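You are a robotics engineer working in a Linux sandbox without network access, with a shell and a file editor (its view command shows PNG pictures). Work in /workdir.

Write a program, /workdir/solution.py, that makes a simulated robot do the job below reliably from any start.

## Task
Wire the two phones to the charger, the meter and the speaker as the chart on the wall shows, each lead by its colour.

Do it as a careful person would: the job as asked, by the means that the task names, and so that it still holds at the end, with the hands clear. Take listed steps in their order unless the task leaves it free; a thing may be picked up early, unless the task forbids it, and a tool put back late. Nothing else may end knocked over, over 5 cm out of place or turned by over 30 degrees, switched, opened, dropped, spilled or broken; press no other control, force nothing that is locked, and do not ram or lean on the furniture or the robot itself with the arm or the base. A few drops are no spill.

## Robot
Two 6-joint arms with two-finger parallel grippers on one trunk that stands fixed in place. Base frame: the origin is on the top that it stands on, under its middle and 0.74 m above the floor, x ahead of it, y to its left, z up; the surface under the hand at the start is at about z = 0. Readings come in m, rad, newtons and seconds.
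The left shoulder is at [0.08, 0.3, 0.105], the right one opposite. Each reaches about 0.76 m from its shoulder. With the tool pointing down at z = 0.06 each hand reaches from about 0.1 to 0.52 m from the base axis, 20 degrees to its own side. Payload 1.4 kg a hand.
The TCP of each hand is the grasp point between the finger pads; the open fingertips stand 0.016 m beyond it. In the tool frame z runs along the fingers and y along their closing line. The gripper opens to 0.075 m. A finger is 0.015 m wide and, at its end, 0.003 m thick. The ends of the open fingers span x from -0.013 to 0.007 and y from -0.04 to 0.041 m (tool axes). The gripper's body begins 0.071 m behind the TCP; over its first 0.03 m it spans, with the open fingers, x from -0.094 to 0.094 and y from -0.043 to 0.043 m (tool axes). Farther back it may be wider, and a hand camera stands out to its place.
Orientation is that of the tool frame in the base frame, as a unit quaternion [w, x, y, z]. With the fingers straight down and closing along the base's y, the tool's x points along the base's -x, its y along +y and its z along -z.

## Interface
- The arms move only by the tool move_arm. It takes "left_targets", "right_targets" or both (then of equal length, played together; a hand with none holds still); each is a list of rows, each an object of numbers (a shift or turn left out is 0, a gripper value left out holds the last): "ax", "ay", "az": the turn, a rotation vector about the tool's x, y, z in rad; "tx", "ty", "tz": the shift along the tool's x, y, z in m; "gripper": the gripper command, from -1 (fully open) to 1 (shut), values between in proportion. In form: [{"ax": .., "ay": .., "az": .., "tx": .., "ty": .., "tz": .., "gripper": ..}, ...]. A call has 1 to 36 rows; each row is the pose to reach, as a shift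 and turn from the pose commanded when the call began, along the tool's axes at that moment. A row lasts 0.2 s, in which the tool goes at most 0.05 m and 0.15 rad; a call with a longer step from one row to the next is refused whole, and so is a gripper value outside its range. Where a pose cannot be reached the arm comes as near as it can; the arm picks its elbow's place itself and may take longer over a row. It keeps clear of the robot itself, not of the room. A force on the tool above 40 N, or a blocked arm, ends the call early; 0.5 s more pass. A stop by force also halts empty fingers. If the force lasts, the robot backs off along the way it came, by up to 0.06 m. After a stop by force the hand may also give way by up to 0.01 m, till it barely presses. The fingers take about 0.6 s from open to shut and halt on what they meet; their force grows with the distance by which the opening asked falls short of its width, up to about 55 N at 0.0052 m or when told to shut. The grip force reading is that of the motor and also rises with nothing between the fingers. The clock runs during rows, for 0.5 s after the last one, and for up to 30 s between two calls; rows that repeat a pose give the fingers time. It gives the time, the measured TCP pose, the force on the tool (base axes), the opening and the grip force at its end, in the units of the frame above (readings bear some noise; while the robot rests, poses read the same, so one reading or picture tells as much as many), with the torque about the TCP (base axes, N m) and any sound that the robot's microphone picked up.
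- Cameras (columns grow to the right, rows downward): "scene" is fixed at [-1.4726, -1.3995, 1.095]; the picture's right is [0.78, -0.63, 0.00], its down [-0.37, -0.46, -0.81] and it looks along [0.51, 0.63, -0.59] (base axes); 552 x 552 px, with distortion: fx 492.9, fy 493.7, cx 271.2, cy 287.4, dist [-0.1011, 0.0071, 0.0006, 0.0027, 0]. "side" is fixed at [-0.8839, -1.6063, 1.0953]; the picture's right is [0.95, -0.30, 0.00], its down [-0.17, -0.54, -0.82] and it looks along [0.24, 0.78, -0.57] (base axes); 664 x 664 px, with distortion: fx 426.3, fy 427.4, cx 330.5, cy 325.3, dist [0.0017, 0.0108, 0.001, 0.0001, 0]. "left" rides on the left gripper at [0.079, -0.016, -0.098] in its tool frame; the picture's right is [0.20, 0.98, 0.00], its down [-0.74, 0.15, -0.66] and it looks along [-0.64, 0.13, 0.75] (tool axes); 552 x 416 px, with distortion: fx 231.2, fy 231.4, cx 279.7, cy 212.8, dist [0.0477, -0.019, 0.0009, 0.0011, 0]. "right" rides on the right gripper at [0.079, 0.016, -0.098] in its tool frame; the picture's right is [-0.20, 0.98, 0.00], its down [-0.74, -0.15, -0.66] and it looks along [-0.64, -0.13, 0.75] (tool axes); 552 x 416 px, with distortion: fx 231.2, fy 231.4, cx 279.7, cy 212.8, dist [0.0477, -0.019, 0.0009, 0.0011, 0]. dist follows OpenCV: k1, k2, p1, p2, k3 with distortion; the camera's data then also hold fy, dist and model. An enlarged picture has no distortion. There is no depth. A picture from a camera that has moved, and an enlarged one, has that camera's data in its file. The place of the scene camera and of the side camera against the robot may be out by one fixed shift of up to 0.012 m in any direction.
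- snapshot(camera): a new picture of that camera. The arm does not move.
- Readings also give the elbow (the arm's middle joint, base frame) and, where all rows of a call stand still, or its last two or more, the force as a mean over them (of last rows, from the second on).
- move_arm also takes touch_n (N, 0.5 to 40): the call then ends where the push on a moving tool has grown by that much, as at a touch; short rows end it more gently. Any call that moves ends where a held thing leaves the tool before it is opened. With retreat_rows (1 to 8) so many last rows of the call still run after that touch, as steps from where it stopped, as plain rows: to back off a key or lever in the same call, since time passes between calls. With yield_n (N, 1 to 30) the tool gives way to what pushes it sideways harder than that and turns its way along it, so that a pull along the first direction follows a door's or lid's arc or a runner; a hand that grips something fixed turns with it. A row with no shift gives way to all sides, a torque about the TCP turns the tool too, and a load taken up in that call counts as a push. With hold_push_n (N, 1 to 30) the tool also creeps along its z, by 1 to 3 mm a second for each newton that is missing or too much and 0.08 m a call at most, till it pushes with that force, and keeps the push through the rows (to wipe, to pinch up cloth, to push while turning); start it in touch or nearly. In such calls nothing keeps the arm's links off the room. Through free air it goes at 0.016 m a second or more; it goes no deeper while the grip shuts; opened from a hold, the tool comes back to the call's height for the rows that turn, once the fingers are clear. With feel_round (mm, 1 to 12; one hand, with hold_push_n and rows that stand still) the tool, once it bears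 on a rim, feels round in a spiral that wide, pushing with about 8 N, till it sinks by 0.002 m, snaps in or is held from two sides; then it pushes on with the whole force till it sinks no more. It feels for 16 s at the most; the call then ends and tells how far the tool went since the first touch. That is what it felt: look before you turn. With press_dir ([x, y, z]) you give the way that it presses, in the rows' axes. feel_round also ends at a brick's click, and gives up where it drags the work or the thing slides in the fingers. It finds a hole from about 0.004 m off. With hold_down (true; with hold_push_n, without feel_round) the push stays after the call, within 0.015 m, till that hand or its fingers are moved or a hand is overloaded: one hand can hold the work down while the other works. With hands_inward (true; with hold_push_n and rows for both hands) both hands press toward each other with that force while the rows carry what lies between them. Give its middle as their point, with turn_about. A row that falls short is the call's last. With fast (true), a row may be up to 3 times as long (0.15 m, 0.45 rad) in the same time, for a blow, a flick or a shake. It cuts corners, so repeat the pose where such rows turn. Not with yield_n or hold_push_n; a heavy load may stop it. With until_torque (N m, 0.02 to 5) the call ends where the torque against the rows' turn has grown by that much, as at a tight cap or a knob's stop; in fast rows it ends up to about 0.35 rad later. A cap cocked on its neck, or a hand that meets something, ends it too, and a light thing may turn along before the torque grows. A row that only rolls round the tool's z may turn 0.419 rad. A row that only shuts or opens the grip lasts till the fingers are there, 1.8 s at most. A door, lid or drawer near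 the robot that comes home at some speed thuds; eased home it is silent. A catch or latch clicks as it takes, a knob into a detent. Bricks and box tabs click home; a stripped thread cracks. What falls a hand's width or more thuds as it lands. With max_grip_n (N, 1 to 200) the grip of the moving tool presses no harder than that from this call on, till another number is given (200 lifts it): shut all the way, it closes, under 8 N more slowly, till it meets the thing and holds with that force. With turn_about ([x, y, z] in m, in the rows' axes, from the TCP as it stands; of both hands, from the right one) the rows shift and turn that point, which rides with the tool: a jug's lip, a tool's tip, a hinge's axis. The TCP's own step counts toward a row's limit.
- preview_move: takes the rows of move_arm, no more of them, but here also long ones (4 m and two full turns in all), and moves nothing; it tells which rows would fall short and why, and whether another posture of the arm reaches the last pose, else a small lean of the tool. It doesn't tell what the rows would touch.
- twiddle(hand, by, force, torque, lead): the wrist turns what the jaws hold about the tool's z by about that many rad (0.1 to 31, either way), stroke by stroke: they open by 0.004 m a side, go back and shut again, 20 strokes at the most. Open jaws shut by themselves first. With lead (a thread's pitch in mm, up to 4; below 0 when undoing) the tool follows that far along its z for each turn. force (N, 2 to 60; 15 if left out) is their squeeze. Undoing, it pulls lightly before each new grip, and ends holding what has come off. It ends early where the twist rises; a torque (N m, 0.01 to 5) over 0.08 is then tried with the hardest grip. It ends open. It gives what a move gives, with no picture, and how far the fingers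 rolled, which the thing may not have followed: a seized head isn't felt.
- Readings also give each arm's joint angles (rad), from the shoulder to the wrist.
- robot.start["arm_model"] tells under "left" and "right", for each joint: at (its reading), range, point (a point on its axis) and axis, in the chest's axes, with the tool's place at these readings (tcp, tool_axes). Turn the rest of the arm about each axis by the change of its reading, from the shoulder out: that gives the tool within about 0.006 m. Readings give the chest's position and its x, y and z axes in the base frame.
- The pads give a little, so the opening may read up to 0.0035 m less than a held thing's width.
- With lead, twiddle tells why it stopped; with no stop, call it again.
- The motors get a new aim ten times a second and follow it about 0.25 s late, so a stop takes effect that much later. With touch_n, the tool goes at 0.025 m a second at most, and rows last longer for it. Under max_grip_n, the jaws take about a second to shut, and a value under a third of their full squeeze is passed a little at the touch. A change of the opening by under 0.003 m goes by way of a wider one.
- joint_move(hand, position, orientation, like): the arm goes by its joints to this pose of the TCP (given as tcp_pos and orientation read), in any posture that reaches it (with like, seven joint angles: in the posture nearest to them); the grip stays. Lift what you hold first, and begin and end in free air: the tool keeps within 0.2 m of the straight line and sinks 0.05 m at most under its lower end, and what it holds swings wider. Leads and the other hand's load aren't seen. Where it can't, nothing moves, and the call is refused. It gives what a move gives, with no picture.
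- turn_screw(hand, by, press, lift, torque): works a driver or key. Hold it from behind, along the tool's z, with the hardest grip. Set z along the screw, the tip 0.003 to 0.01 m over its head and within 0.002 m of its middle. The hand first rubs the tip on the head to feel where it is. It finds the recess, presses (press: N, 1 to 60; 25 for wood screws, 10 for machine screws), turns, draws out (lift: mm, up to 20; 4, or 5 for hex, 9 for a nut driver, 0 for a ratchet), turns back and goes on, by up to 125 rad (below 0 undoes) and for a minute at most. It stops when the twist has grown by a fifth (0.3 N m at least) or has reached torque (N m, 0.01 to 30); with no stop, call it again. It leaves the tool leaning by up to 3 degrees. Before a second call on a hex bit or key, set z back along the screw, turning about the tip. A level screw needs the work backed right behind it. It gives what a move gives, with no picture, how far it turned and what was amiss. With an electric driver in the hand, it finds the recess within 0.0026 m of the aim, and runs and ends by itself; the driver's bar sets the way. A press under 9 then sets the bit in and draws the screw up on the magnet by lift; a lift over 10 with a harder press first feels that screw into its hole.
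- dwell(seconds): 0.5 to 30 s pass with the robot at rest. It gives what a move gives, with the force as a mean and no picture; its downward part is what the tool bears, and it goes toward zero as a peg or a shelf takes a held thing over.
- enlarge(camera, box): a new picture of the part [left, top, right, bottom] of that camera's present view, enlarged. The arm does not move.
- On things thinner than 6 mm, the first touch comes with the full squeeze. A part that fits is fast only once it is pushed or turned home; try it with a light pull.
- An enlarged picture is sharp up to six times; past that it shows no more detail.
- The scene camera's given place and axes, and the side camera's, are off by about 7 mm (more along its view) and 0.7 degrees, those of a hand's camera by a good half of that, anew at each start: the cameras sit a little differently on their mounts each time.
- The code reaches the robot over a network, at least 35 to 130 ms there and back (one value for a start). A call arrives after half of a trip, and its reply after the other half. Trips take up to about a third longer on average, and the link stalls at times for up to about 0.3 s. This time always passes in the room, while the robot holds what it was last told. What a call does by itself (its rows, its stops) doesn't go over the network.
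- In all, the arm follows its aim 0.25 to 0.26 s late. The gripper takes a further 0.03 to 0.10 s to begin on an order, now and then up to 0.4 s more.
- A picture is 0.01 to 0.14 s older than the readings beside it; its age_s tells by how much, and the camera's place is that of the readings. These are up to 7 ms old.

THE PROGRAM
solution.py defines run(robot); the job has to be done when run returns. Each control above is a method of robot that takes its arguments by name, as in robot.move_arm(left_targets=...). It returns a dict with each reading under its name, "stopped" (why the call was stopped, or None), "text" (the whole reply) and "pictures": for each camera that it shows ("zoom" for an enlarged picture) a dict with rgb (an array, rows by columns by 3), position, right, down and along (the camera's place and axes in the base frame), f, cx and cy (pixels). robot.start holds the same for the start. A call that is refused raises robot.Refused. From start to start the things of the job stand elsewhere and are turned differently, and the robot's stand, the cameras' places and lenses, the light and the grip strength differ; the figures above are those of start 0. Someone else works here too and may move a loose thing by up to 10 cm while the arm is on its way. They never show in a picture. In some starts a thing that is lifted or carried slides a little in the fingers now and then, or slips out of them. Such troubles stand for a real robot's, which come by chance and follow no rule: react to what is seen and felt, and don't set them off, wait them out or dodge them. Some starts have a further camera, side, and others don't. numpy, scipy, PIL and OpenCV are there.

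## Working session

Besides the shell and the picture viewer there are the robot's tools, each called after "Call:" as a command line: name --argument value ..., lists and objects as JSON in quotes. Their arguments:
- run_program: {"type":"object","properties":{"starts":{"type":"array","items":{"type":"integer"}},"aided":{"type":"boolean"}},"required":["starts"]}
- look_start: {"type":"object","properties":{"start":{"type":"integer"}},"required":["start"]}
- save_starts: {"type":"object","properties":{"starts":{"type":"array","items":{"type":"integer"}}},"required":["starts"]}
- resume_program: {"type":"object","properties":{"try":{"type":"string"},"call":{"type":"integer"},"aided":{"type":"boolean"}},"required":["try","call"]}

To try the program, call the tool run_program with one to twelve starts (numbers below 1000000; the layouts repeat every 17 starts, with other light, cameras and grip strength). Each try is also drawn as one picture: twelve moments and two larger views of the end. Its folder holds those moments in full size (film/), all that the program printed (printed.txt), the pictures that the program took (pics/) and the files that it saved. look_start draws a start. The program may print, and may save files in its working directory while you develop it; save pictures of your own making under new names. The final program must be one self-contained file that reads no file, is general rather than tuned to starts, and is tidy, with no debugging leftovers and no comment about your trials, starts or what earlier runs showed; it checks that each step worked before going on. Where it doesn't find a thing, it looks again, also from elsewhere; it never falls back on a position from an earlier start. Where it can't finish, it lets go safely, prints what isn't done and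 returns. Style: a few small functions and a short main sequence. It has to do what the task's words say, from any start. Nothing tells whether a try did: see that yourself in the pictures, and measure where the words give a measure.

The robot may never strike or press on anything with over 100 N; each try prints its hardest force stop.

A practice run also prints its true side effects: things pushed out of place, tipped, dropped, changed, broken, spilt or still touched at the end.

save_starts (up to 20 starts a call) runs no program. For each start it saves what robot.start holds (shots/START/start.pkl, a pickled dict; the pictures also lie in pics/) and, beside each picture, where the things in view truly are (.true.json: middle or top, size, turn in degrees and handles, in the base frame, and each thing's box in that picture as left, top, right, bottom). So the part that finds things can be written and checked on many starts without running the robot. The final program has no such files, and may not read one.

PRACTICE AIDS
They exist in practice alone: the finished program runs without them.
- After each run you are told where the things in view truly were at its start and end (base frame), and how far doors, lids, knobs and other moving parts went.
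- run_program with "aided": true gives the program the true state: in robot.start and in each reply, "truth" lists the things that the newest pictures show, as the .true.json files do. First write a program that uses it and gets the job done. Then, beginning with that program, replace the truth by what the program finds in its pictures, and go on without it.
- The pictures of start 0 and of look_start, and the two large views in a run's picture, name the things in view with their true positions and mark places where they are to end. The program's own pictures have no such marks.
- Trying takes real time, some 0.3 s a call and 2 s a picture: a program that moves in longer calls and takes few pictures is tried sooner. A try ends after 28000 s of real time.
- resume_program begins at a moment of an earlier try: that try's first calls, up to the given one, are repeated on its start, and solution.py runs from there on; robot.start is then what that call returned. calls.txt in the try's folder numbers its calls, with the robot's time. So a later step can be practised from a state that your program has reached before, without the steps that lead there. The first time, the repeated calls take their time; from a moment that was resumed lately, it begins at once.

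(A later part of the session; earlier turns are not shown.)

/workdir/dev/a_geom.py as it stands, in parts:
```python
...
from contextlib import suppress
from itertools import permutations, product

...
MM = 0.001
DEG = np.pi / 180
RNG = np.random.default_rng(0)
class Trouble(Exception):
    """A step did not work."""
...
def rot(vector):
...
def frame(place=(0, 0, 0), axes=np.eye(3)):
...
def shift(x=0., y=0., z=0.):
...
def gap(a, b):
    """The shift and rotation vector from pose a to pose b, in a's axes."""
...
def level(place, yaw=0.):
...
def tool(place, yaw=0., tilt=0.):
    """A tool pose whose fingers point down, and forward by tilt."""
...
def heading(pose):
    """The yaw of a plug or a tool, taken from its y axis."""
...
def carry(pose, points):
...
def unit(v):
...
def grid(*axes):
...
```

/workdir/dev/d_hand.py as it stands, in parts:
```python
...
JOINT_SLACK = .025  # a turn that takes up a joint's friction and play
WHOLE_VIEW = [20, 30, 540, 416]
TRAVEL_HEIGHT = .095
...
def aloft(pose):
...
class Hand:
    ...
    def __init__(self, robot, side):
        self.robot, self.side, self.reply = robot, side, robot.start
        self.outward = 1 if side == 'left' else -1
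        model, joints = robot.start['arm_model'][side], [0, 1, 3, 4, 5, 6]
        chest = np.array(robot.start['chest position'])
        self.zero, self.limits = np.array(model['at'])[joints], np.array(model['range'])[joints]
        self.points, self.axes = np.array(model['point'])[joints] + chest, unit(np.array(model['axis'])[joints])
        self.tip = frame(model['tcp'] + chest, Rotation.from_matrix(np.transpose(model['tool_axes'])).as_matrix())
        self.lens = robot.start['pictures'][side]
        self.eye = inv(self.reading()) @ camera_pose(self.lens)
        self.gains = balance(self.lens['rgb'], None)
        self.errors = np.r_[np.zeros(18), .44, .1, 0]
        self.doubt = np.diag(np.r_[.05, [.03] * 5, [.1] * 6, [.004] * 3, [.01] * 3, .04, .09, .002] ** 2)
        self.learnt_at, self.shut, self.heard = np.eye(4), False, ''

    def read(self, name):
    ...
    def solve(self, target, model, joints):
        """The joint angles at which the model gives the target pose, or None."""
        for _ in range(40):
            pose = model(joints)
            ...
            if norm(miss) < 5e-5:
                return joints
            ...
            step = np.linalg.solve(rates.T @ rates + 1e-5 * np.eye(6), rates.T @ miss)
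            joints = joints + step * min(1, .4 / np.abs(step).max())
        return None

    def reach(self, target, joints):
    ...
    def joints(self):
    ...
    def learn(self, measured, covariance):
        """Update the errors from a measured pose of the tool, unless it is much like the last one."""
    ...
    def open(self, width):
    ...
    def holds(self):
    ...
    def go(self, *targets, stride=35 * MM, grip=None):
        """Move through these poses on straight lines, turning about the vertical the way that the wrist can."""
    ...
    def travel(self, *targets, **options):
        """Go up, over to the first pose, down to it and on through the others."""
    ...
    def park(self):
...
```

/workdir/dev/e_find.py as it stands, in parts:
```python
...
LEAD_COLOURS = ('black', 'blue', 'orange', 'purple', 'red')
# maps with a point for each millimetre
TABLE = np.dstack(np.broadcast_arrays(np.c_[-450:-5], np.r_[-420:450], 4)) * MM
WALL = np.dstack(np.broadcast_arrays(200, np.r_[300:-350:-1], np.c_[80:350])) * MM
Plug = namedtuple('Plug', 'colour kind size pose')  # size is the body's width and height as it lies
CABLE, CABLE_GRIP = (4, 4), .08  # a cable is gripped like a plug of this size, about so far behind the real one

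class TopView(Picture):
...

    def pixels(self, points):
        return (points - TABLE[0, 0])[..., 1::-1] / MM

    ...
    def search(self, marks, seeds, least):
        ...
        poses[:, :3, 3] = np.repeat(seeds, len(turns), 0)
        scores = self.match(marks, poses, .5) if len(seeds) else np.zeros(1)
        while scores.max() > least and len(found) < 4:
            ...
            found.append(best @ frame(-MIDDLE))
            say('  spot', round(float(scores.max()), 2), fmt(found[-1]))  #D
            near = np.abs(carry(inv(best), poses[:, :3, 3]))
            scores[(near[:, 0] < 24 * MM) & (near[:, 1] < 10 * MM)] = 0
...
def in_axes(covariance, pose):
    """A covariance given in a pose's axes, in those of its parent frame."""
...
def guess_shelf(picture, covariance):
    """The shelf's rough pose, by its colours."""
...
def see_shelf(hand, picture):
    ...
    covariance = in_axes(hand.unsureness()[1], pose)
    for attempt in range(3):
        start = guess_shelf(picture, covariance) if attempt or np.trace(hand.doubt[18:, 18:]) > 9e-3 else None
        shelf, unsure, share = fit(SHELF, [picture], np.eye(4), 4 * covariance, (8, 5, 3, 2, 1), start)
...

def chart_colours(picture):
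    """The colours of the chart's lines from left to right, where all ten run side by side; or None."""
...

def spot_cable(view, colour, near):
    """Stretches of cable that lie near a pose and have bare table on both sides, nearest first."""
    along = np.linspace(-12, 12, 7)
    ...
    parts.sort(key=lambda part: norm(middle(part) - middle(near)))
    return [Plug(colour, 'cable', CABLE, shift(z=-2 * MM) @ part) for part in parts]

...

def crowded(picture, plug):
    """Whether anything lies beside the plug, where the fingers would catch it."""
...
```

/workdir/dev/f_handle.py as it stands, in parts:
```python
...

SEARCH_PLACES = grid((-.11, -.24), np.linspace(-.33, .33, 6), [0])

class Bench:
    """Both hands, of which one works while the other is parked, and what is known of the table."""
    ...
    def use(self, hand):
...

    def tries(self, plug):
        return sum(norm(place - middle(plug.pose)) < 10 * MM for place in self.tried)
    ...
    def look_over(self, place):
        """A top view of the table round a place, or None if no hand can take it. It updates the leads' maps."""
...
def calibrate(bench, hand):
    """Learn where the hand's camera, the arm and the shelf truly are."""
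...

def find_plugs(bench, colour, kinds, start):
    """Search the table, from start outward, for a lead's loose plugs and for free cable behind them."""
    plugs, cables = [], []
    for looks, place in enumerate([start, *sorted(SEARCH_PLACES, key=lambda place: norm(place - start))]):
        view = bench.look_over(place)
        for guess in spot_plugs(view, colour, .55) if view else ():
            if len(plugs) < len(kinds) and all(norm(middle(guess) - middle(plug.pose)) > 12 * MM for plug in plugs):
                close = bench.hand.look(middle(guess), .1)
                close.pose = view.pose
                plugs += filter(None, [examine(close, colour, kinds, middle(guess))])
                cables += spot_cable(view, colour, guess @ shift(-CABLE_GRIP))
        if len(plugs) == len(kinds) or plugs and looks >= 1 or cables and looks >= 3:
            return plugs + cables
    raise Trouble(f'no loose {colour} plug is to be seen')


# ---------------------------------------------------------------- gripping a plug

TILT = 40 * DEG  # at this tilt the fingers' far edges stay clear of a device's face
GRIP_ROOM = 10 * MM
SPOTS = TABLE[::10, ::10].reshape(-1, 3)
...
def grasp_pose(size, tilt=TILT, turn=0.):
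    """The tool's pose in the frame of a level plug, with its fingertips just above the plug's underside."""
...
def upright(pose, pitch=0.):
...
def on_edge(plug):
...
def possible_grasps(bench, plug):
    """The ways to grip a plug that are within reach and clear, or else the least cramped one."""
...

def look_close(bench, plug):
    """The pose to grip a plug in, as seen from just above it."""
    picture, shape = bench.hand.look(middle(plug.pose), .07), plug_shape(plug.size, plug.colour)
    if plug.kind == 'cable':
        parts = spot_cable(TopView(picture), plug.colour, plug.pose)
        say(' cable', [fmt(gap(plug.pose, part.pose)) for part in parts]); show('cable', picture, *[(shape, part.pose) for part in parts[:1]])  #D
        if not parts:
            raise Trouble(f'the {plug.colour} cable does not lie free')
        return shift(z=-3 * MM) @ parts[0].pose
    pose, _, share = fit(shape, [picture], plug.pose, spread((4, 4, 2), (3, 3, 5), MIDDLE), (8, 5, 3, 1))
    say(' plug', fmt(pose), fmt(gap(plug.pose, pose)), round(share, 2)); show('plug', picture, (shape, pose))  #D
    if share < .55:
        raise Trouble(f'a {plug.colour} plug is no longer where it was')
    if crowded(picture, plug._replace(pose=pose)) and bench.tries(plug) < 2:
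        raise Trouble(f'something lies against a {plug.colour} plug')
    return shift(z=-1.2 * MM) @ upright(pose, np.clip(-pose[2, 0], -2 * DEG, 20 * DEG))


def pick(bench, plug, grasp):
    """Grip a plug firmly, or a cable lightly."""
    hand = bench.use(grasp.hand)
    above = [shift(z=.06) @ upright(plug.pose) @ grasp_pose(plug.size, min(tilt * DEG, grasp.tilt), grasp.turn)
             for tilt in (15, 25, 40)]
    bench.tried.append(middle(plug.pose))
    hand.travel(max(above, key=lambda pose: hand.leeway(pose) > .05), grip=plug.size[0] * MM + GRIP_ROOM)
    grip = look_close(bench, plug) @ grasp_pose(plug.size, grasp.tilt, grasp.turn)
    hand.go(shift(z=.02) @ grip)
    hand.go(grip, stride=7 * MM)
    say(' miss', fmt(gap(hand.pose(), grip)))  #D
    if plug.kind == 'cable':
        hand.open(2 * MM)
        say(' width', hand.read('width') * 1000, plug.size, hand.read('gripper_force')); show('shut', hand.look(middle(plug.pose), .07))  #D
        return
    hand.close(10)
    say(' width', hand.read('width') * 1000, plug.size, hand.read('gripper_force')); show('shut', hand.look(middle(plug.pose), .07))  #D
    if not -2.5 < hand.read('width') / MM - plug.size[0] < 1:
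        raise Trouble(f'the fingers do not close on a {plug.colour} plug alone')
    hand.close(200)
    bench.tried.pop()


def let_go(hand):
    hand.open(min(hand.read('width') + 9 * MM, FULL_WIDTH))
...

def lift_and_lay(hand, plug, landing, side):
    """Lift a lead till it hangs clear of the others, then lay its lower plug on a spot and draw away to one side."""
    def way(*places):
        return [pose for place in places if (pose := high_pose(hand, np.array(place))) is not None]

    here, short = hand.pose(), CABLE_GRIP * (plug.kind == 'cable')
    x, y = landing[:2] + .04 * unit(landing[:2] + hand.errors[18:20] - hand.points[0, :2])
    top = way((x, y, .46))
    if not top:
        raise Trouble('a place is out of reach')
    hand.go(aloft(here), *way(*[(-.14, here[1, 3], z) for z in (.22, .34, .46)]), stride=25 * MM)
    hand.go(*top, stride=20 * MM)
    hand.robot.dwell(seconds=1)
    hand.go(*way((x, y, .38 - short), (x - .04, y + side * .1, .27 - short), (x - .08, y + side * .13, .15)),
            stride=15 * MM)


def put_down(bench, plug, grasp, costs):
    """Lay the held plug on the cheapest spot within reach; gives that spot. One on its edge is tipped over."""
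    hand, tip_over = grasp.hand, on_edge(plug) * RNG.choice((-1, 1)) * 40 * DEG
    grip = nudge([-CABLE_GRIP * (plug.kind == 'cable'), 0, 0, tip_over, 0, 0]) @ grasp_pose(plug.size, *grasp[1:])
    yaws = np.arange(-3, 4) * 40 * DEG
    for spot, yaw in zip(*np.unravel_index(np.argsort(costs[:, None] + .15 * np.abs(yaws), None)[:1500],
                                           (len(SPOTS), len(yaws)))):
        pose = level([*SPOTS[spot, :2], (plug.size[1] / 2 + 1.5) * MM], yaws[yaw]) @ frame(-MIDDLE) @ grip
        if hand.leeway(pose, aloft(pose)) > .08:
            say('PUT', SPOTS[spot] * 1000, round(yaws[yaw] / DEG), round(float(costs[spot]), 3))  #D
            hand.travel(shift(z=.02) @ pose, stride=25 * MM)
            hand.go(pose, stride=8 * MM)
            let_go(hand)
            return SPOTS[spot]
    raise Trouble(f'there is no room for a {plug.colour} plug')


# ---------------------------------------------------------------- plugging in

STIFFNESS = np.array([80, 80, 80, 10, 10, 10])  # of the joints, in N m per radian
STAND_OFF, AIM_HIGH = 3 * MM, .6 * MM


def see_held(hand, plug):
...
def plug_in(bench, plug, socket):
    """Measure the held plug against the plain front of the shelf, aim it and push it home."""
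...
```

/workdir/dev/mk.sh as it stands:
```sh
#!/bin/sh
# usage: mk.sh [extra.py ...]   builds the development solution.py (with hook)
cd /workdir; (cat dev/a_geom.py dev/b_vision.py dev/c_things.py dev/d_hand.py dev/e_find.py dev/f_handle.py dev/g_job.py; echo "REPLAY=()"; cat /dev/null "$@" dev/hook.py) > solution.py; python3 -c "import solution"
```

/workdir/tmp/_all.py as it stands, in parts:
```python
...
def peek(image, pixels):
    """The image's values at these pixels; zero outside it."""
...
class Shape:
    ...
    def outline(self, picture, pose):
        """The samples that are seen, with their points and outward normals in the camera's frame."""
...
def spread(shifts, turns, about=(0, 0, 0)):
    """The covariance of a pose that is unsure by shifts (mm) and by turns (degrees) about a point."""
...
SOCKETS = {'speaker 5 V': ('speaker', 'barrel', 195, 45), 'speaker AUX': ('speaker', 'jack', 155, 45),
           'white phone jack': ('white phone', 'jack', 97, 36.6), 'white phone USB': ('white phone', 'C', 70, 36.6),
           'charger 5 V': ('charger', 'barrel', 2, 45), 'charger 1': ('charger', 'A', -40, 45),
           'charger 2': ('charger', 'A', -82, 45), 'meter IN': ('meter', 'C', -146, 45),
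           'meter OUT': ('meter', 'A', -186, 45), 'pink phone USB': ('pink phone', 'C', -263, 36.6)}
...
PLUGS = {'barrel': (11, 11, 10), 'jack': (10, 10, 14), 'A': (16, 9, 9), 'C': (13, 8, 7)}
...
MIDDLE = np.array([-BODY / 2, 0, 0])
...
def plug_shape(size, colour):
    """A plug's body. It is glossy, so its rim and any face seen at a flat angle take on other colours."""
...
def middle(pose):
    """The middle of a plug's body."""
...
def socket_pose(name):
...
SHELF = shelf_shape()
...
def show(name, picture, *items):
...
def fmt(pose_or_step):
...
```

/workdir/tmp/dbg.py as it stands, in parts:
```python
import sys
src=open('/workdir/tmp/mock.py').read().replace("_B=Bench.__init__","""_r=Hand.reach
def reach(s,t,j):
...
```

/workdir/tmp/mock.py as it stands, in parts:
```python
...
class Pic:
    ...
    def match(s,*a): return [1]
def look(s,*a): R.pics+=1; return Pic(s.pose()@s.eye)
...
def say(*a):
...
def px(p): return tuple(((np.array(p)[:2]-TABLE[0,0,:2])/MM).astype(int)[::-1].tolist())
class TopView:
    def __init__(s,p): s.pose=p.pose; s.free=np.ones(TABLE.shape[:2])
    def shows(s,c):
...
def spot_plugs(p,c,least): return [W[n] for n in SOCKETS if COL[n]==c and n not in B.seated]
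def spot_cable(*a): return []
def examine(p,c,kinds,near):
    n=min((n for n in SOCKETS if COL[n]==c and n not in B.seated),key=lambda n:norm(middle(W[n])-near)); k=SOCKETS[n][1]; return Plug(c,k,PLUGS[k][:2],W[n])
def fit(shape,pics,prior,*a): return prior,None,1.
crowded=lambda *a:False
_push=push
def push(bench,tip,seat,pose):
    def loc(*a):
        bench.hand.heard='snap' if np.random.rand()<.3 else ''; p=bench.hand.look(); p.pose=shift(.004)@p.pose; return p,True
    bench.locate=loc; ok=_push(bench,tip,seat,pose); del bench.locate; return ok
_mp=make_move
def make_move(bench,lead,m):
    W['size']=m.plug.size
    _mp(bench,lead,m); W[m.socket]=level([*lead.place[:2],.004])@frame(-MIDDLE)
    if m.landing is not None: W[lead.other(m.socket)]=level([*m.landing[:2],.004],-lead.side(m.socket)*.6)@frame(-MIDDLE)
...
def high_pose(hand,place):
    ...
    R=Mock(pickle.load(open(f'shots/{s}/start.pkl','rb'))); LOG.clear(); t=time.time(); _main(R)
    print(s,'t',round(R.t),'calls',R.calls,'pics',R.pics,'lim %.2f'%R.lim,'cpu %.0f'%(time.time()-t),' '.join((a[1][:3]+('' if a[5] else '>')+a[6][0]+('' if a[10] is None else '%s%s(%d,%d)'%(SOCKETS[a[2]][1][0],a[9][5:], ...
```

View /workdir/tmp/a.png

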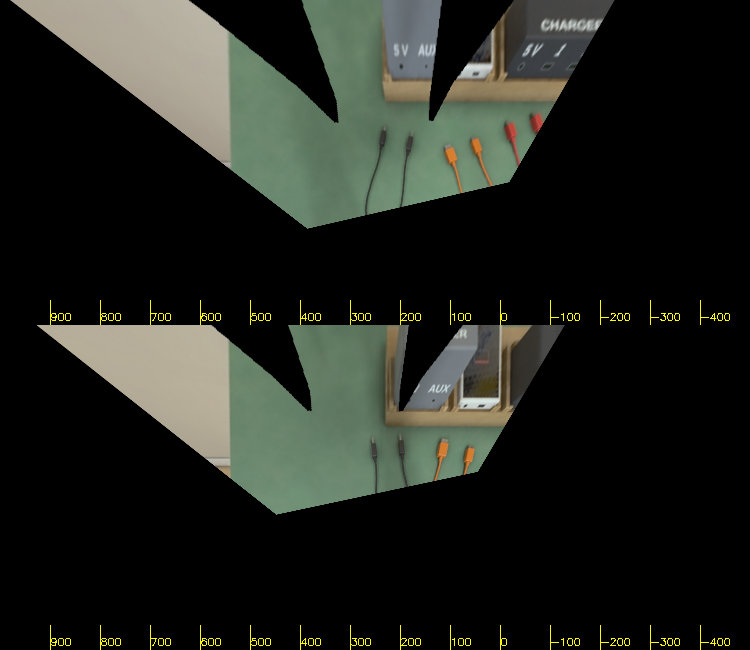

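```bash
cd /workdir && cp -r dev dev_old4 && python3 - <<'EOF'
def sub(path, old, new, count=1):
    s=open(path).read(); assert s.count(old)>=1,(path,old); open(path,'w').write(s.replace(old,new,count))
def between(path,a,b,new):
    s=open(path).read(); i=s.index(a); j=s.index(b,i) if b else len(s); open(path,'w').write(s[:i]+new+s[j:])
H,E,F,G='dev/d_hand.py','dev/e_find.py','dev/f_handle.py','dev/g_job.py'
sub('dev/a_geom.py','from itertools import permutations, product','from itertools import product')
sub(H,"WHOLE_VIEW =","ELBOW_STRAIGHT = .3  # an arm is hard to steer near this angle\nWHOLE_VIEW =")
sub(H,"        self.points, self.axes =","        self.limits[2, 0] = ELBOW_STRAIGHT + .2\n        self.points, self.axes =")
sub(H,"            joints = joints + step * min(1, .4 / np.abs(step).max())\n","            joints = joints + step * min(1, .4 / np.abs(step).max())\n            joints[2] = max(joints[2], ELBOW_STRAIGHT)\n")
sub(E,'np.r_[-420:450]','np.r_[-420:520]')
between(E,'    for attempt in range(3):\n        start = guess_shelf','def chart_colours','''    lost, fits = np.trace(hand.doubt[18:, 18:]) > 9e-3, []
    for attempt in range(3):
        start = guess_shelf(picture, covariance) if attempt or lost else None
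        fits.append(fit(SHELF, [picture], np.eye(4), 4 * covariance, (8, 5, 3, 2, 1), start))
        shelf, unsure, share = max(fits, key=lambda found: found[2])
        say('  shelf', attempt, round(share, 2), len(SHELF.outline(picture, shelf)[0]), fmt(gap(pose, inv(shelf) @ pose)))  #D
        if share > (.55 if attempt < 2 or lost else .42) and len(SHELF.outline(picture, shelf)[0]) > 40:
            picture.pose = inv(shelf) @ picture.pose
            hand.learn(inv(shelf) @ pose, in_axes(unsure, inv(pose) @ shelf))
            return True
    show('noshelf', picture, (SHELF, np.eye(4)))  #D
    return False


''')
between(E,'def examine','def crowded','''def examine(picture, colour, sizes, near):
    """The plug that lies near a point, with whichever of these sizes (and their kinds) fits best; or None."""
    guesses = [pose for pose in spot_plugs(TopView(picture), colour, .4) if norm(middle(pose) - near) < 25 * MM]
    best, least = None, .65
    for guess, size in product(guesses[:1], sizes):
        prior = level([*guess[:2, 3], size[1] / 2 * MM], heading(guess))
        pose, _, share = fit(plug_shape(size, colour), [picture], prior, spread((4, 4, 2), (6, 6, 10), MIDDLE),
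                             (5, 3, 2, 1))
        say('  examine', colour, size, fmt(pose), round(share, 2))  #D
        if share > least:
            best, least = Plug(colour, sizes[size], size, pose), share
    show('examine', picture, *([(plug_shape(best.size, colour), best.pose)] if best else []))  #D
    return best


''')
sub(E,"""Plug = namedtuple('Plug', 'colour kind size pose')  # size is the body's width and height as it lies
CABLE, CABLE_GRIP = (4, 4), .08  # a cable is gripped like a plug of this size, about so far behind the real one""",
"""# size is the body's width and height as it lies; a stretch of cable counts as a thin plug with the real one ahead
Plug = namedtuple('Plug', 'colour kind size pose ahead', defaults=[np.eye(4)])""")
sub(E,'''def spot_cable(view, colour, near):
    """Stretches of cable that lie near a pose and have bare table on both sides, nearest first."""''','''def spot_cable(view, colour, near, plug_pose):
    """Stretches of a plug's cable that lie near a pose and have bare table on both sides, nearest first."""''')
sub(E,"return [Plug(colour, 'cable', CABLE, shift(z=-2 * MM) @ part) for part in parts]","return [Plug(colour, 'cable', (4, 4), shift(z=-2 * MM) @ part, inv(part) @ plug_pose) for part in parts]")
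sub(E,"        scores = self.match(marks, poses, .5) if len(seeds) else np.zeros(1)","        scores = self.match(marks, poses, .5) if len(seeds) else np.zeros(1)")
sub(E,"            say('  spot', round(float(scores.max()), 2), fmt(found[-1]))  #D\n","")
sub(F,"np.linspace(-.33, .33, 6)","np.linspace(-.33, .42, 7)")
sub(F,'''    def tries(self, plug):''','''    def clutter(self, colours):
        """A map of where leads of these colours were last seen."""
        return np.max([self.maps[colour] * (colour in colours) for colour in self.maps], 0)

    def tries(self, plug):''')
between(F,'def find_plugs','# ---------------------------------------------------------------- gripping','''def find_plugs(bench, colour, kinds, start):
    """Search the table, from start outward, for a lead's loose plugs and for free cable behind them."""
    sizes, plugs, cables = {PLUGS[kind][:2][::way]: kind for kind in kinds for way in (1, -1)}, [], []
    for looks, place in enumerate([start, *sorted(SEARCH_PLACES, key=lambda place: norm(place - start))]):
        view = bench.look_over(place)
        for rank, guess in enumerate(spot_plugs(view, colour, .55) if view else ()):
            if len(plugs) < len(kinds) and all(norm(middle(guess) - middle(plug.pose)) > 12 * MM for plug in plugs):
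                close = bench.hand.look(middle(guess), .1)
                close.pose = view.pose
                plug = examine(close, colour, sizes, middle(guess))
                plugs += [plug] if plug else []
                if plug or rank < len(spot_plugs(view, colour, .75)):
                    cables += spot_cable(view, colour, guess @ shift(-.08), guess)
        if len(plugs) == len(kinds) or plugs and looks >= 1 or cables and looks >= 3:
            return plugs + cables
    raise Trouble(f'no loose {colour} plug is to be seen')


''')
between(F,'def look_close','def let_go','''def look_close(bench, plug):
    """The pose to grip a plug in, as seen from just above it; a little low, as the arm stops short."""
    picture = bench.hand.look(middle(plug.pose), .09)
    if plug.kind == 'cable':
        parts = spot_cable(TopView(picture), plug.colour, plug.pose, plug.pose @ plug.ahead)
        say(' cable', [fmt(gap(plug.pose, part.pose)) for part in parts]); show('cable', picture, *[(plug_shape(plug.size, plug.colour), part.pose) for part in parts[:1]])  #D
        if not parts:
            raise Trouble(f'the {plug.colour} cable does not lie free')
        return shift(z=-3 * MM) @ parts[0].pose
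    seen = examine(picture, plug.colour, {plug.size: plug.kind}, middle(plug.pose))
    if not seen:
        raise Trouble(f'a {plug.colour} plug is no longer where it was')
    if crowded(picture, seen) and bench.tries(plug) < 2:
        raise Trouble(f'something lies against a {plug.colour} plug')
    return shift(z=-1.2 * MM) @ upright(seen.pose, np.clip(-seen.pose[2, 0], -2 * DEG, 20 * DEG))


def pick(bench, plug, grasp, exact):
    """Grip a plug firmly, or a cable lightly. An exact grip must be on the plug's two sides and nothing else."""
    hand = bench.use(grasp.hand)
    above = [shift(z=.06) @ upright(plug.pose) @ grasp_pose(plug.size, min(tilt * DEG, grasp.tilt), grasp.turn)
             for tilt in (15, 25, 40)]
    bench.tried.append(middle(plug.pose))
    hand.travel(max(above, key=lambda pose: hand.leeway(pose) > .05), grip=max(plug.size) * MM + GRIP_ROOM)
    grip = look_close(bench, plug) @ grasp_pose(plug.size, grasp.tilt, grasp.turn)
    hand.go(shift(z=.02) @ grip)
    hand.go(grip, stride=7 * MM)
    say(' miss', fmt(gap(hand.pose(), grip)))  #D
    if plug.kind == 'cable':
        hand.open(2 * MM)
        say(' width', hand.read('width') * 1000, plug.size, hand.read('gripper_force')); show('shut', hand.look(middle(plug.pose), .07))  #D
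        return
    hand.close(10)
    say(' width', hand.read('width') * 1000, plug.size, hand.read('gripper_force')); show('shut', hand.look(middle(plug.pose), .07))  #D
    if not plug.size[0] - 2.5 < hand.read('width') / MM < max(plug.size) + (1 if exact else 2.5):
        raise Trouble(f'the fingers do not close on a {plug.colour} plug alone')
    hand.close(200)
    bench.tried.pop()


''')
between(F,'def lift_and_lay','# ---------------------------------------------------------------- plugging','''def lift_and_lay(hand, plug, landing, side):
    """Lift a lead till it hangs clear of the others, then lay its lower plug on a spot and draw away to one side.

    The plug first goes forward, so that cables that cross its own slide off behind it.
    """
    def way(*places):
        return [pose for place in places if (pose := high_pose(hand, np.array(place))) is not None]

    short = norm(plug.ahead[:3, 3])
    x, y = landing[:2] + .04 * unit(landing[:2] + hand.errors[18:20] - hand.points[0, :2])
    ahead = np.clip(carry(plug.pose, [0 if short else .1, 0, 0])[:2], [-.16, -.31], [-.03, .42])
    rise, top = way((*ahead, .15), (*ahead, .25), (*ahead, .35), (-.11, ahead[1], .46)), way((x, y, .46))
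    if not rise or not top:
        raise Trouble('a place is out of reach')
    hand.go(shift(z=.035) @ hand.pose(), *rise, stride=25 * MM)
    hand.go(*top, stride=20 * MM)
    hand.robot.dwell(seconds=1)
    hand.go(*way((x, y, .38 - short), (x - .04, y + side * .1, .27 - short), (x - .08, y + side * .13, .15)),
            stride=15 * MM)


def put_down(bench, plug, grasp, costs, anchor):
    """Lay the held plug on the cheapest spot within reach; gives that spot. One on its edge is tipped over.

    A held cable gets no farther from the lead's other end, at anchor, and is hardly turned.
    """
    hand, tip_over = grasp.hand, on_edge(plug) * RNG.choice((-1, 1)) * 40 * DEG
    grip = frame(-MIDDLE, rot([tip_over, 0, 0])) @ inv(plug.ahead) @ grasp_pose(plug.size, grasp.tilt, grasp.turn)
    yaws, best_yaw, tether = np.arange(-3, 4) * 40 * DEG, 0, 1
    if plug.kind == 'cable':
        best_yaw, tether = np.clip(heading(plug.pose @ plug.ahead), -.7, .7), norm(hand.pose()[:3, 3] - anchor) + .01
    for choice in np.argsort(costs[:, None] + .15 * np.abs(yaws - best_yaw), None)[:1500]:
        spot, yaw = SPOTS[choice // len(yaws)], yaws[choice % len(yaws)]
        pose = level([*spot[:2], (plug.size[1] / 2 + 1.5) * MM], yaw) @ grip
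        if norm(pose[:3, 3] - anchor) < tether and hand.leeway(pose, aloft(pose)) > .08:
            say('PUT', spot * 1000, round(yaw / DEG), round(float(costs[choice // len(yaws)]), 3))  #D
            hand.travel(shift(z=.02) @ pose, stride=25 * MM)
            hand.go(pose, stride=8 * MM)
            let_go(hand)
            return spot
    raise Trouble(f'there is no room for a {plug.colour} plug')


''')
EOF
cat > dev/g_job.py <<'EOF'


# ---------------------------------------------------------------- the leads

LOOP_DEPTH, LOOP_MARGIN = -.2, .015  # how far a connected lead's loop reaches, behind and beside its sockets
SPAN = .22  # plugs of one lead that are farther apart drag each other
SIDING = np.array([-.1, .35, 0])  # beside the shelf, where a lead can wait out of the way
MOST_MOVES, ROUNDS = 7, 2
Move = namedtuple('Move', 'cost plug grasp socket direct landing')


class Lead:
    """A lead with its two sockets, left one first."""

    def __init__(self, colour, sockets):
        self.colour, self.sockets = colour, sockets
        self.ys = [socket_pose(name)[1, 3] for name in sockets]
        self.place = np.array([-.12, np.mean(self.ys), 0])  # where its loose plugs were last
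        self.moves_aside = 0

    def loose(self, bench):
        return [name for name in self.sockets if name not in bench.seated]

    def other(self, socket):
        return self.sockets[socket == self.sockets[0]]

    def side(self, socket):
        """1 for the left end and -1 for the right one."""
        return 1 if socket == self.sockets[0] else -1

    def covers(self, place):
        """Whether its loop will lie over a place."""
        return place[0] > LOOP_DEPTH and min(self.ys) - LOOP_MARGIN < place[1] < max(self.ys) + LOOP_MARGIN

    def costs(self, bench, socket, anchor):
        """For each spot on the table, how badly it suits the plug of a socket when the other end is at anchor."""
        others = bench.clutter(set(LEAD_COLOURS) - {self.colour})
        risk = cv2.GaussianBlur(cv2.dilate(others, np.ones((27, 35))), (0, 0), 13)[::10, ::10].ravel()
        x, y, beside = SPOTS[:, 0], SPOTS[:, 1], (SPOTS[:, 1] - anchor[1]) * self.side(socket)
        awkward = (beside < .05) | (norm(SPOTS - anchor, axis=1) > SPAN) | (x + bench.hand.errors[18] < .27)
        return np.hypot(x + .12, beside - .08) + .35 * risk + .4 * awkward + ((x > -.08) | (y < -.32) | (y > .42))


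def read_chart(bench):
    """The leads that the chart on the wall shows."""
    for x, y in ((-.12, -.03), (-.06, -.03), (-.12, .04)):
        bench.hand.travel(tool((x, y, .23), 0, 80 * DEG))
        picture = bench.hand.look(np.array([.2, -.035, .2]), .52)
        show('chart', picture)  #D
        colours = chart_colours(picture)
        if colours:
            return [Lead(colour, [name for name, line in zip(SOCKETS, colours) if line == colour])
                    for colour in LEAD_COLOURS]
    raise Trouble('the chart cannot be read')


def choose_lead(bench, leads):
    """The lead whose loop will lie over the fewest of the others, and the leftmost of those, or None."""
    views = [view for y in (.2, -.02, -.24)[::bench.hand.outward] if (view := bench.look_over([-.13, y]))]
    seen = {lead: [middle(pose) for view in views for pose in spot_plugs(view, lead.colour, .77)] for lead in leads}
    for lead in filter(seen.get, leads):
        lead.place = np.median(seen[lead], 0)
        say('survey', lead.colour, np.round(np.array(seen[lead])[:, :2] * 1000).astype(int).tolist())  #D
    buried = {lead: [other for other in leads if other is not lead and any(map(lead.covers, seen[other]))]
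              for lead in leads}
    lead = min(leads, key=lambda lead: (len(buried[lead]), -max([other.place[1] for other in buried[lead]] or [0])))
    say('ORDER', lead.colour, {lead.colour: [other.colour for other in buried[lead]] for lead in leads})  #D
    return lead, max(buried[lead], key=lambda other: other.place[1], default=None)


def snag(bench, leads, plug):
    """How badly other leads, above all connected ones, cross a plug's cable close behind it."""
    behind = np.arange(.03, .13, MM)
    pixels = TopView.pixels(carry(plug.pose, grid(-behind, np.arange(-6, 7, 3) * MM, [0]))).reshape(len(behind), -1, 2)
    return max((.5 if lead.loose(bench) else 3) * (peek(bench.maps[lead.colour], pixels).mean(1) * (.13 - behind)).max()
               for lead in leads if lead.colour != plug.colour) / .1


def possible_moves(bench, leads, lead, plug, aside):
    """The ways to take a plug straight into a socket, or else to a better spot or aside, with their costs."""
    loose, grip = lead.loose(bench), grasp_pose(plug.size)
    for grasp, socket in product(possible_grasps(bench, plug), loose):
        if plug.kind not in (SOCKETS[socket][1], 'cable'):
            continue
        hand, seat, landing = grasp.hand, socket_pose(socket), None
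        goal = SIDING + [0, .04 * lead.side(socket), 0] if aside else seat[:3, 3]
        leeway = hand.leeway(upright(plug.pose) @ grip, seat @ grip, shift(0, 0, .06) @ seat @ grip)
        direct = not aside and plug.kind != 'cable' and grasp[1:] == (TILT, 0) and leeway > .08
        if direct:
            cost = .5 * max(.25 - leeway, 0) + .03 * (plug.kind != 'A')
        else:
            cost = 1 + (plug.kind == 'cable') + .2 * grasp.turn + abs(grasp.tilt - 22 * DEG)
            cost -= .3 * hand.outward * (goal[1] + hand.errors[19])
        if len(loose) == 2:
            outward = hand.outward * (np.r_[goal[1], SPOTS[:, 1]] + hand.errors[19])
            goal = goal + [0, hand.outward * max(-.1 - outward[0], 0), 0]
            costs = lead.costs(bench, lead.other(socket), goal) + (outward[1:] < -.16)
            cost, landing = cost + costs.min() + snag(bench, leads, plug), SPOTS[costs.argmin()]
        yield Move(cost + 2.5 * bench.tries(plug) - MM * (hand is bench.hand), plug, grasp, socket, direct, landing)


def make_move(bench, lead, move):
    """Pick up a plug, free the lead if both ends are loose, and plug in or, failing that, lay the plug down."""
    hand, anchor = move.grasp.hand, socket_pose(lead.other(move.socket))[:3, 3]
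    say('MOVE', lead.colour, move.socket, move.plug.size, fmt(move.plug.pose), move.direct, hand.side, round(move.grasp.tilt / DEG), round(move.grasp.turn), 'cost %.2f' % move.cost, move.landing if move.landing is None else move.landing[:2] * 1000, hand.reply['clock'])  #D
    lead.place = middle(move.plug.pose @ move.plug.ahead)
    pick(bench, move.plug, move.grasp, move.direct)
    try:
        if move.landing is not None:
            lift_and_lay(hand, move.plug, move.landing, lead.side(move.socket))
            lead.place = anchor = move.landing
        if move.direct:
            return plug_in(bench, move.plug, move.socket)
    except bench.mishaps as mishap:
        if not hand.holds():
            raise
        print(f'Laying a plug down again: {mishap}')
    spot = put_down(bench, move.plug, move.grasp, lead.costs(bench, move.socket, anchor), anchor)
    lead.place = spot if move.landing is None else (spot + anchor) / 2


def handle(bench, leads, lead, aside):
    """Make the cheapest move with a lead, again and again, till it has been laid aside or both ends are in."""
    for _ in range(MOST_MOVES):
        try:
            plugs = find_plugs(bench, lead.colour, [SOCKETS[name][1] for name in lead.loose(bench)], lead.place)
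            moves = [move for plug in plugs for move in possible_moves(bench, leads, lead, plug, aside)]
            if not moves:
                raise Trouble(f'the {lead.colour} lead is out of reach')
            make_move(bench, lead, min(moves, key=lambda move: move.cost))
        except bench.mishaps as mishap:
            print(f'Trying again: {mishap}')
            with suppress(*bench.mishaps):
                let_go(bench.hand)
            continue
        if aside or not lead.loose(bench):
            return


def connect(bench, leads):
    """Plug in the loose leads. One that would end up under another's loop is first laid aside."""
    waiting = [lead for lead in leads if lead.loose(bench)]
    while waiting:
        lead, in_the_way = choose_lead(bench, waiting)
        if in_the_way and in_the_way.moves_aside < 2 == len(in_the_way.loose(bench)):
            in_the_way.moves_aside += 1
            handle(bench, leads, in_the_way, aside=True)
        else:
            waiting.remove(lead)
            handle(bench, leads, lead, aside=False)


def inspect(bench, leads):
    """Look whether each plug is still in its socket."""
    colours = {name: lead.colour for lead in leads for name in lead.sockets}
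    for y in (.135, -.04, -.205)[::bench.hand.outward]:
        view = bench.look_over([-.06, y])
        for name in [name for name in bench.seated if view and abs(socket_pose(name)[1, 3] - y) < .07]:
            seat, shape = socket_pose(name), plug_shape(PLUGS[SOCKETS[name][1]][:2], colours[name])
            picture = bench.hand.look(middle(seat), .08)
            picture.pose = view.pose
            pose, _, share = fit(shape, [picture], seat, spread((3, 1, 1), (1, 1, 1)), (4, 2, 1))
            say('inspect', name, fmt(gap(seat, pose)), round(share, 2), len(shape.outline(picture, pose)[0])); show('inspect', picture, (shape, pose))  #D
            if share < .35 and len(shape.outline(picture, seat)[0]) > 40:
                bench.seated.remove(name)


def run(robot):
    bench = Bench(robot)
    try:
        for hand in bench.hands:
            calibrate(bench, hand)
        leads = read_chart(bench)
        for _ in range(ROUNDS):
            if len(bench.seated) < len(SOCKETS):
                connect(bench, leads)
                inspect(bench, leads)
        bench.hand.park()
    except bench.mishaps as mishap:
        print(f'Giving up: {mishap}')
    empty = [name for name in SOCKETS if name not in bench.seated]
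    print(f'Not plugged in: {", ".join(empty)}' if empty else 'All five leads are plugged in.')
    print('\n' * 3 + ' ' * 3000 + '.')  #D
EOF
python3 - <<'EOF'
import os; os.chdir('/workdir')
def sub(path, old, new, count=1):
    s=open(path).read(); assert s.count(old)>=1,(path,old); open(path,'w').write(s.replace(old,new,count))
sub('dev/e_find.py','''    def pixels(self, points):
        return (points - TABLE''','''    @staticmethod
    def pixels(points):
        return (points - TABLE''')
M='tmp/mock.py'
sub(M,"class TopView:\n","_TV=TopView\nclass TopView:\n    pixels=staticmethod(_TV.pixels)\n")
sub(M,"else '%.2f'%a[2] for","else '|' for")
sub(M,"    _mp(bench,lead,m); W[m.socket]=level([*lead.place[:2],.004])@frame(-MIDDLE)","    _mp(bench,lead,m); W[m.socket]=level([*(lead.place if m.landing is None else 2*lead.place-m.landing)[:2],.004])@frame(-MIDDLE)")
sub(M,"bench.hand.heard='snap' if np.random.rand()<.3 else ''","bench.hand.heard='snap'")
sub(M,"crowded=lambda *a:False","crowded=lambda *a:False\ninspect=lambda *a:None")
EOF
sh dev/mk.sh; (python3 tmp/mock.py 0 1 2 3 4 5 6 7 8 > tmp/m_a.txt 2>&1 & python3 tmp/mock.py 9 10 11 12 13 14 15 16 > tmp/m_b.txt 2>&1; wait); cat tmp/m_[ab].txt | grep -v -E "All five|^ *\.?$" | cut -c1-330
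```

```text
0 t 564 calls 235 pics 134 lim 0.08 cpu 40 | ora>lA0.88(-120,310) (-120,390,0) | blalj0.03(-120,180) blal | redrb0.08(-120,60) redl | pur>lA0.94(-150,260) (-80,340,0) | blurA0.02(-120,50) blur | oralA0.00(-120,-160) orar | pur>lC1.24(-120,30) (-120,-110,0) purrA0.90(-120,-270) purr
1 t 525 calls 229 pics 131 lim 0.08 cpu 39 | ora>lA0.85(-120,310) (-120,390,0) | bla>lj1.22(-120,80) (-120,160,0) blalj0.03(-120,180) blal | redlb0.08(-120,60) redl | blu>rA1.04(-120,50) (-120,-50,0) blulA0.02(-120,50) blul | purrA0.00(-120,-270) purr | oralA0.03(-120,-140) oral
2 t 461 calls 203 pics 121 lim 0.08 cpu 29 | ora>lA0.84(-120,310) (-120,390,0) | blalj0.03(-120,180) blal | redlb0.08(-120,60) redl | blulA0.02(-120,50) blul | purrA0.00(-120,-270) purr | oralA0.03(-120,-140) oral
3 t 464 calls 204 pics 121 lim 0.07 cpu 30 | ora>lA0.87(-120,310) (-120,390,0) | blalj0.03(-120,180) blal | redrb0.08(-120,60) redl | blurA0.02(-120,50) blul | purrA0.00(-120,-270) purr | oralA0.03(-120,-140) orar
4 t 461 calls 204 pics 121 lim 0.10 cpu 34 | ora>lA0.87(-120,310) (-120,390,0) | blalj0.03(-120,180) blal | redrb0.08(-120,60) redl | blurA0.02(-120,50) blul | purrA0.00(-120,-270) purr | oralA0.03(-120,-140) orar
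5 t 469 calls 204 pics 121 lim 0.11 cpu 33 | blalj0.03(-120,180) blal | ora>lA0.88(-120,310) (-120,390,0) | redrb0.08(-120,60) redl | blurC0.07(-120,-50) blur | purrA0.00(-120,-270) purr | oralA0.03(-120,-140) orar
6 t 502 calls 216 pics 126 lim 0.09 cpu 38 | ora>lA0.86(-120,310) (-120,390,0) | blalj0.03(-120,180) blal | redrb0.07(-120,50) redl | blu>rA1.04(-120,50) (-120,-50,0) blulA0.02(-120,50) blul | purrA0.00(-120,-270) purr | oralA0.03(-120,-140) oral
7 t 490 calls 216 pics 126 lim 0.10 cpu 30 | ora>lA0.84(-120,310) (-120,390,0) | bla>lj0.91(-120,70) (-120,150,0) blalj0.03(-120,180) blal | redlb0.08(-120,60) redl | blulA0.02(-120,50) blul | purrA0.00(-120,-270) purr | oralA0.03(-120,-140) oral
8 t 492 calls 217 pics 126 lim 0.11 cpu 22 | purrC0.03(-120,-180) purr | ora>lA0.87(-120,310) (-120,390,0) | blalj0.03(-120,180) blal | redrb0.08(-120,60) redl | blu>rA1.02(-120,50) (-120,-50,0) blurA0.02(-120,50) blul | oralA0.03(-120,-140) orar
9 t 461 calls 203 pics 121 lim 0.08 cpu 26 | ora>lA0.85(-120,310) (-120,390,0) | blalj0.03(-120,180) blal | redlb0.08(-120,60) redl | blurA0.02(-120,50) blul | purrA0.00(-120,-270) purr | oralA0.03(-120,-140) oral
10 t 468 calls 203 pics 121 lim 0.11 cpu 32 | ora>lA0.84(-120,310) (-120,390,0) | blalj0.03(-120,180) blal | redlb0.08(-120,60) redl | blulA0.02(-120,50) blul | purrA0.00(-120,-270) purr | oralA0.03(-120,-140) oral
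   no high pose left [0.25 0.26 0.15]
   no high pose left [0.25 0.26 0.15]
11 t 441 calls 195 pics 121 lim 0.08 cpu 29 | ora>lA0.82(-120,310) (-120,390,0) | blalj0.03(-120,180) blal | redlb0.08(-120,60) redl | blulC0.07(-120,-50) blul | purlA0.00(-120,-270) purl | oralA0.03(-120,-140) oral
12 t 429 calls 187 pics 113 lim 0.02 cpu 26 | purrA0.00(-120,-270) purr | oralC0.13(-120,-70) oral | blalj0.03(-120,180) blal | redrb0.07(-120,50) redl | blurA0.02(-120,50) blul
13 t 464 calls 204 pics 121 lim 0.10 cpu 33 | blalj0.03(-120,180) blal | ora>lA0.87(-120,310) (-120,390,0) | redrb0.08(-120,60) redl | blurA0.02(-120,50) blul | purrA0.00(-120,-270) purr | oralA0.03(-120,-140) orar
14 t 465 calls 204 pics 121 lim 0.11 cpu 35 | ora>lA0.94(-120,310) (-120,390,0) | blalj0.03(-120,180) blal | redrb0.08(-120,60) redl | blurA0.02(-120,50) blul | purrA0.00(-120,-270) purr | oralA0.03(-120,-140) orar
15 t 475 calls 204 pics 121 lim 0.10 cpu 37 | ora>lA0.88(-120,310) (-120,390,0) | blalj0.03(-120,180) blal | redrb0.08(-120,60) redl | blurA0.02(-120,50) blur | purrA0.00(-120,-270) purr | oralA0.03(-120,-140) orar
16 t 496 calls 217 pics 126 lim 0.12 cpu 41 | blalj0.03(-120,180) blal | purrA0.03(-130,-250) purr | ora>lC0.89(-120,390) (-120,310,0) | redrb0.08(-120,60) redl | blu>rC1.06(-120,-50) (-120,50,0) blurA0.38(-120,50) blul | oralA0.03(-120,-140) orar
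```

```bash
cd /workdir && wc -l dev/*.py solution.py
```

```text
    81 dev/a_geom.py
   214 dev/b_vision.py
    36 dev/base.py
   101 dev/c_things.py
   235 dev/d_hand.py
    17 dev/e1.py
    16 dev/e2.py
    19 dev/e3.py
    22 dev/e4.py
    13 dev/e5.py
   140 dev/e_find.py
   327 dev/f_handle.py
   183 dev/g_job.py
    90 dev/geo0.py
    54 dev/hook.py
    11 dev/t1.py
    45 dev/t2.py
    45 dev/t3.py
    22 dev/t4.py
    25 dev/t5.py
   121 dev/vis0.py
    22 dev/x1.py
    65 dev/x2.py
    78 dev/x3.py
   102 dev/x4.py
    16 dev/x5.py
     9 dev/x6.py
    33 dev/x7.py
    41 dev/x8.py
  1336 solution.py
  3519 total
```

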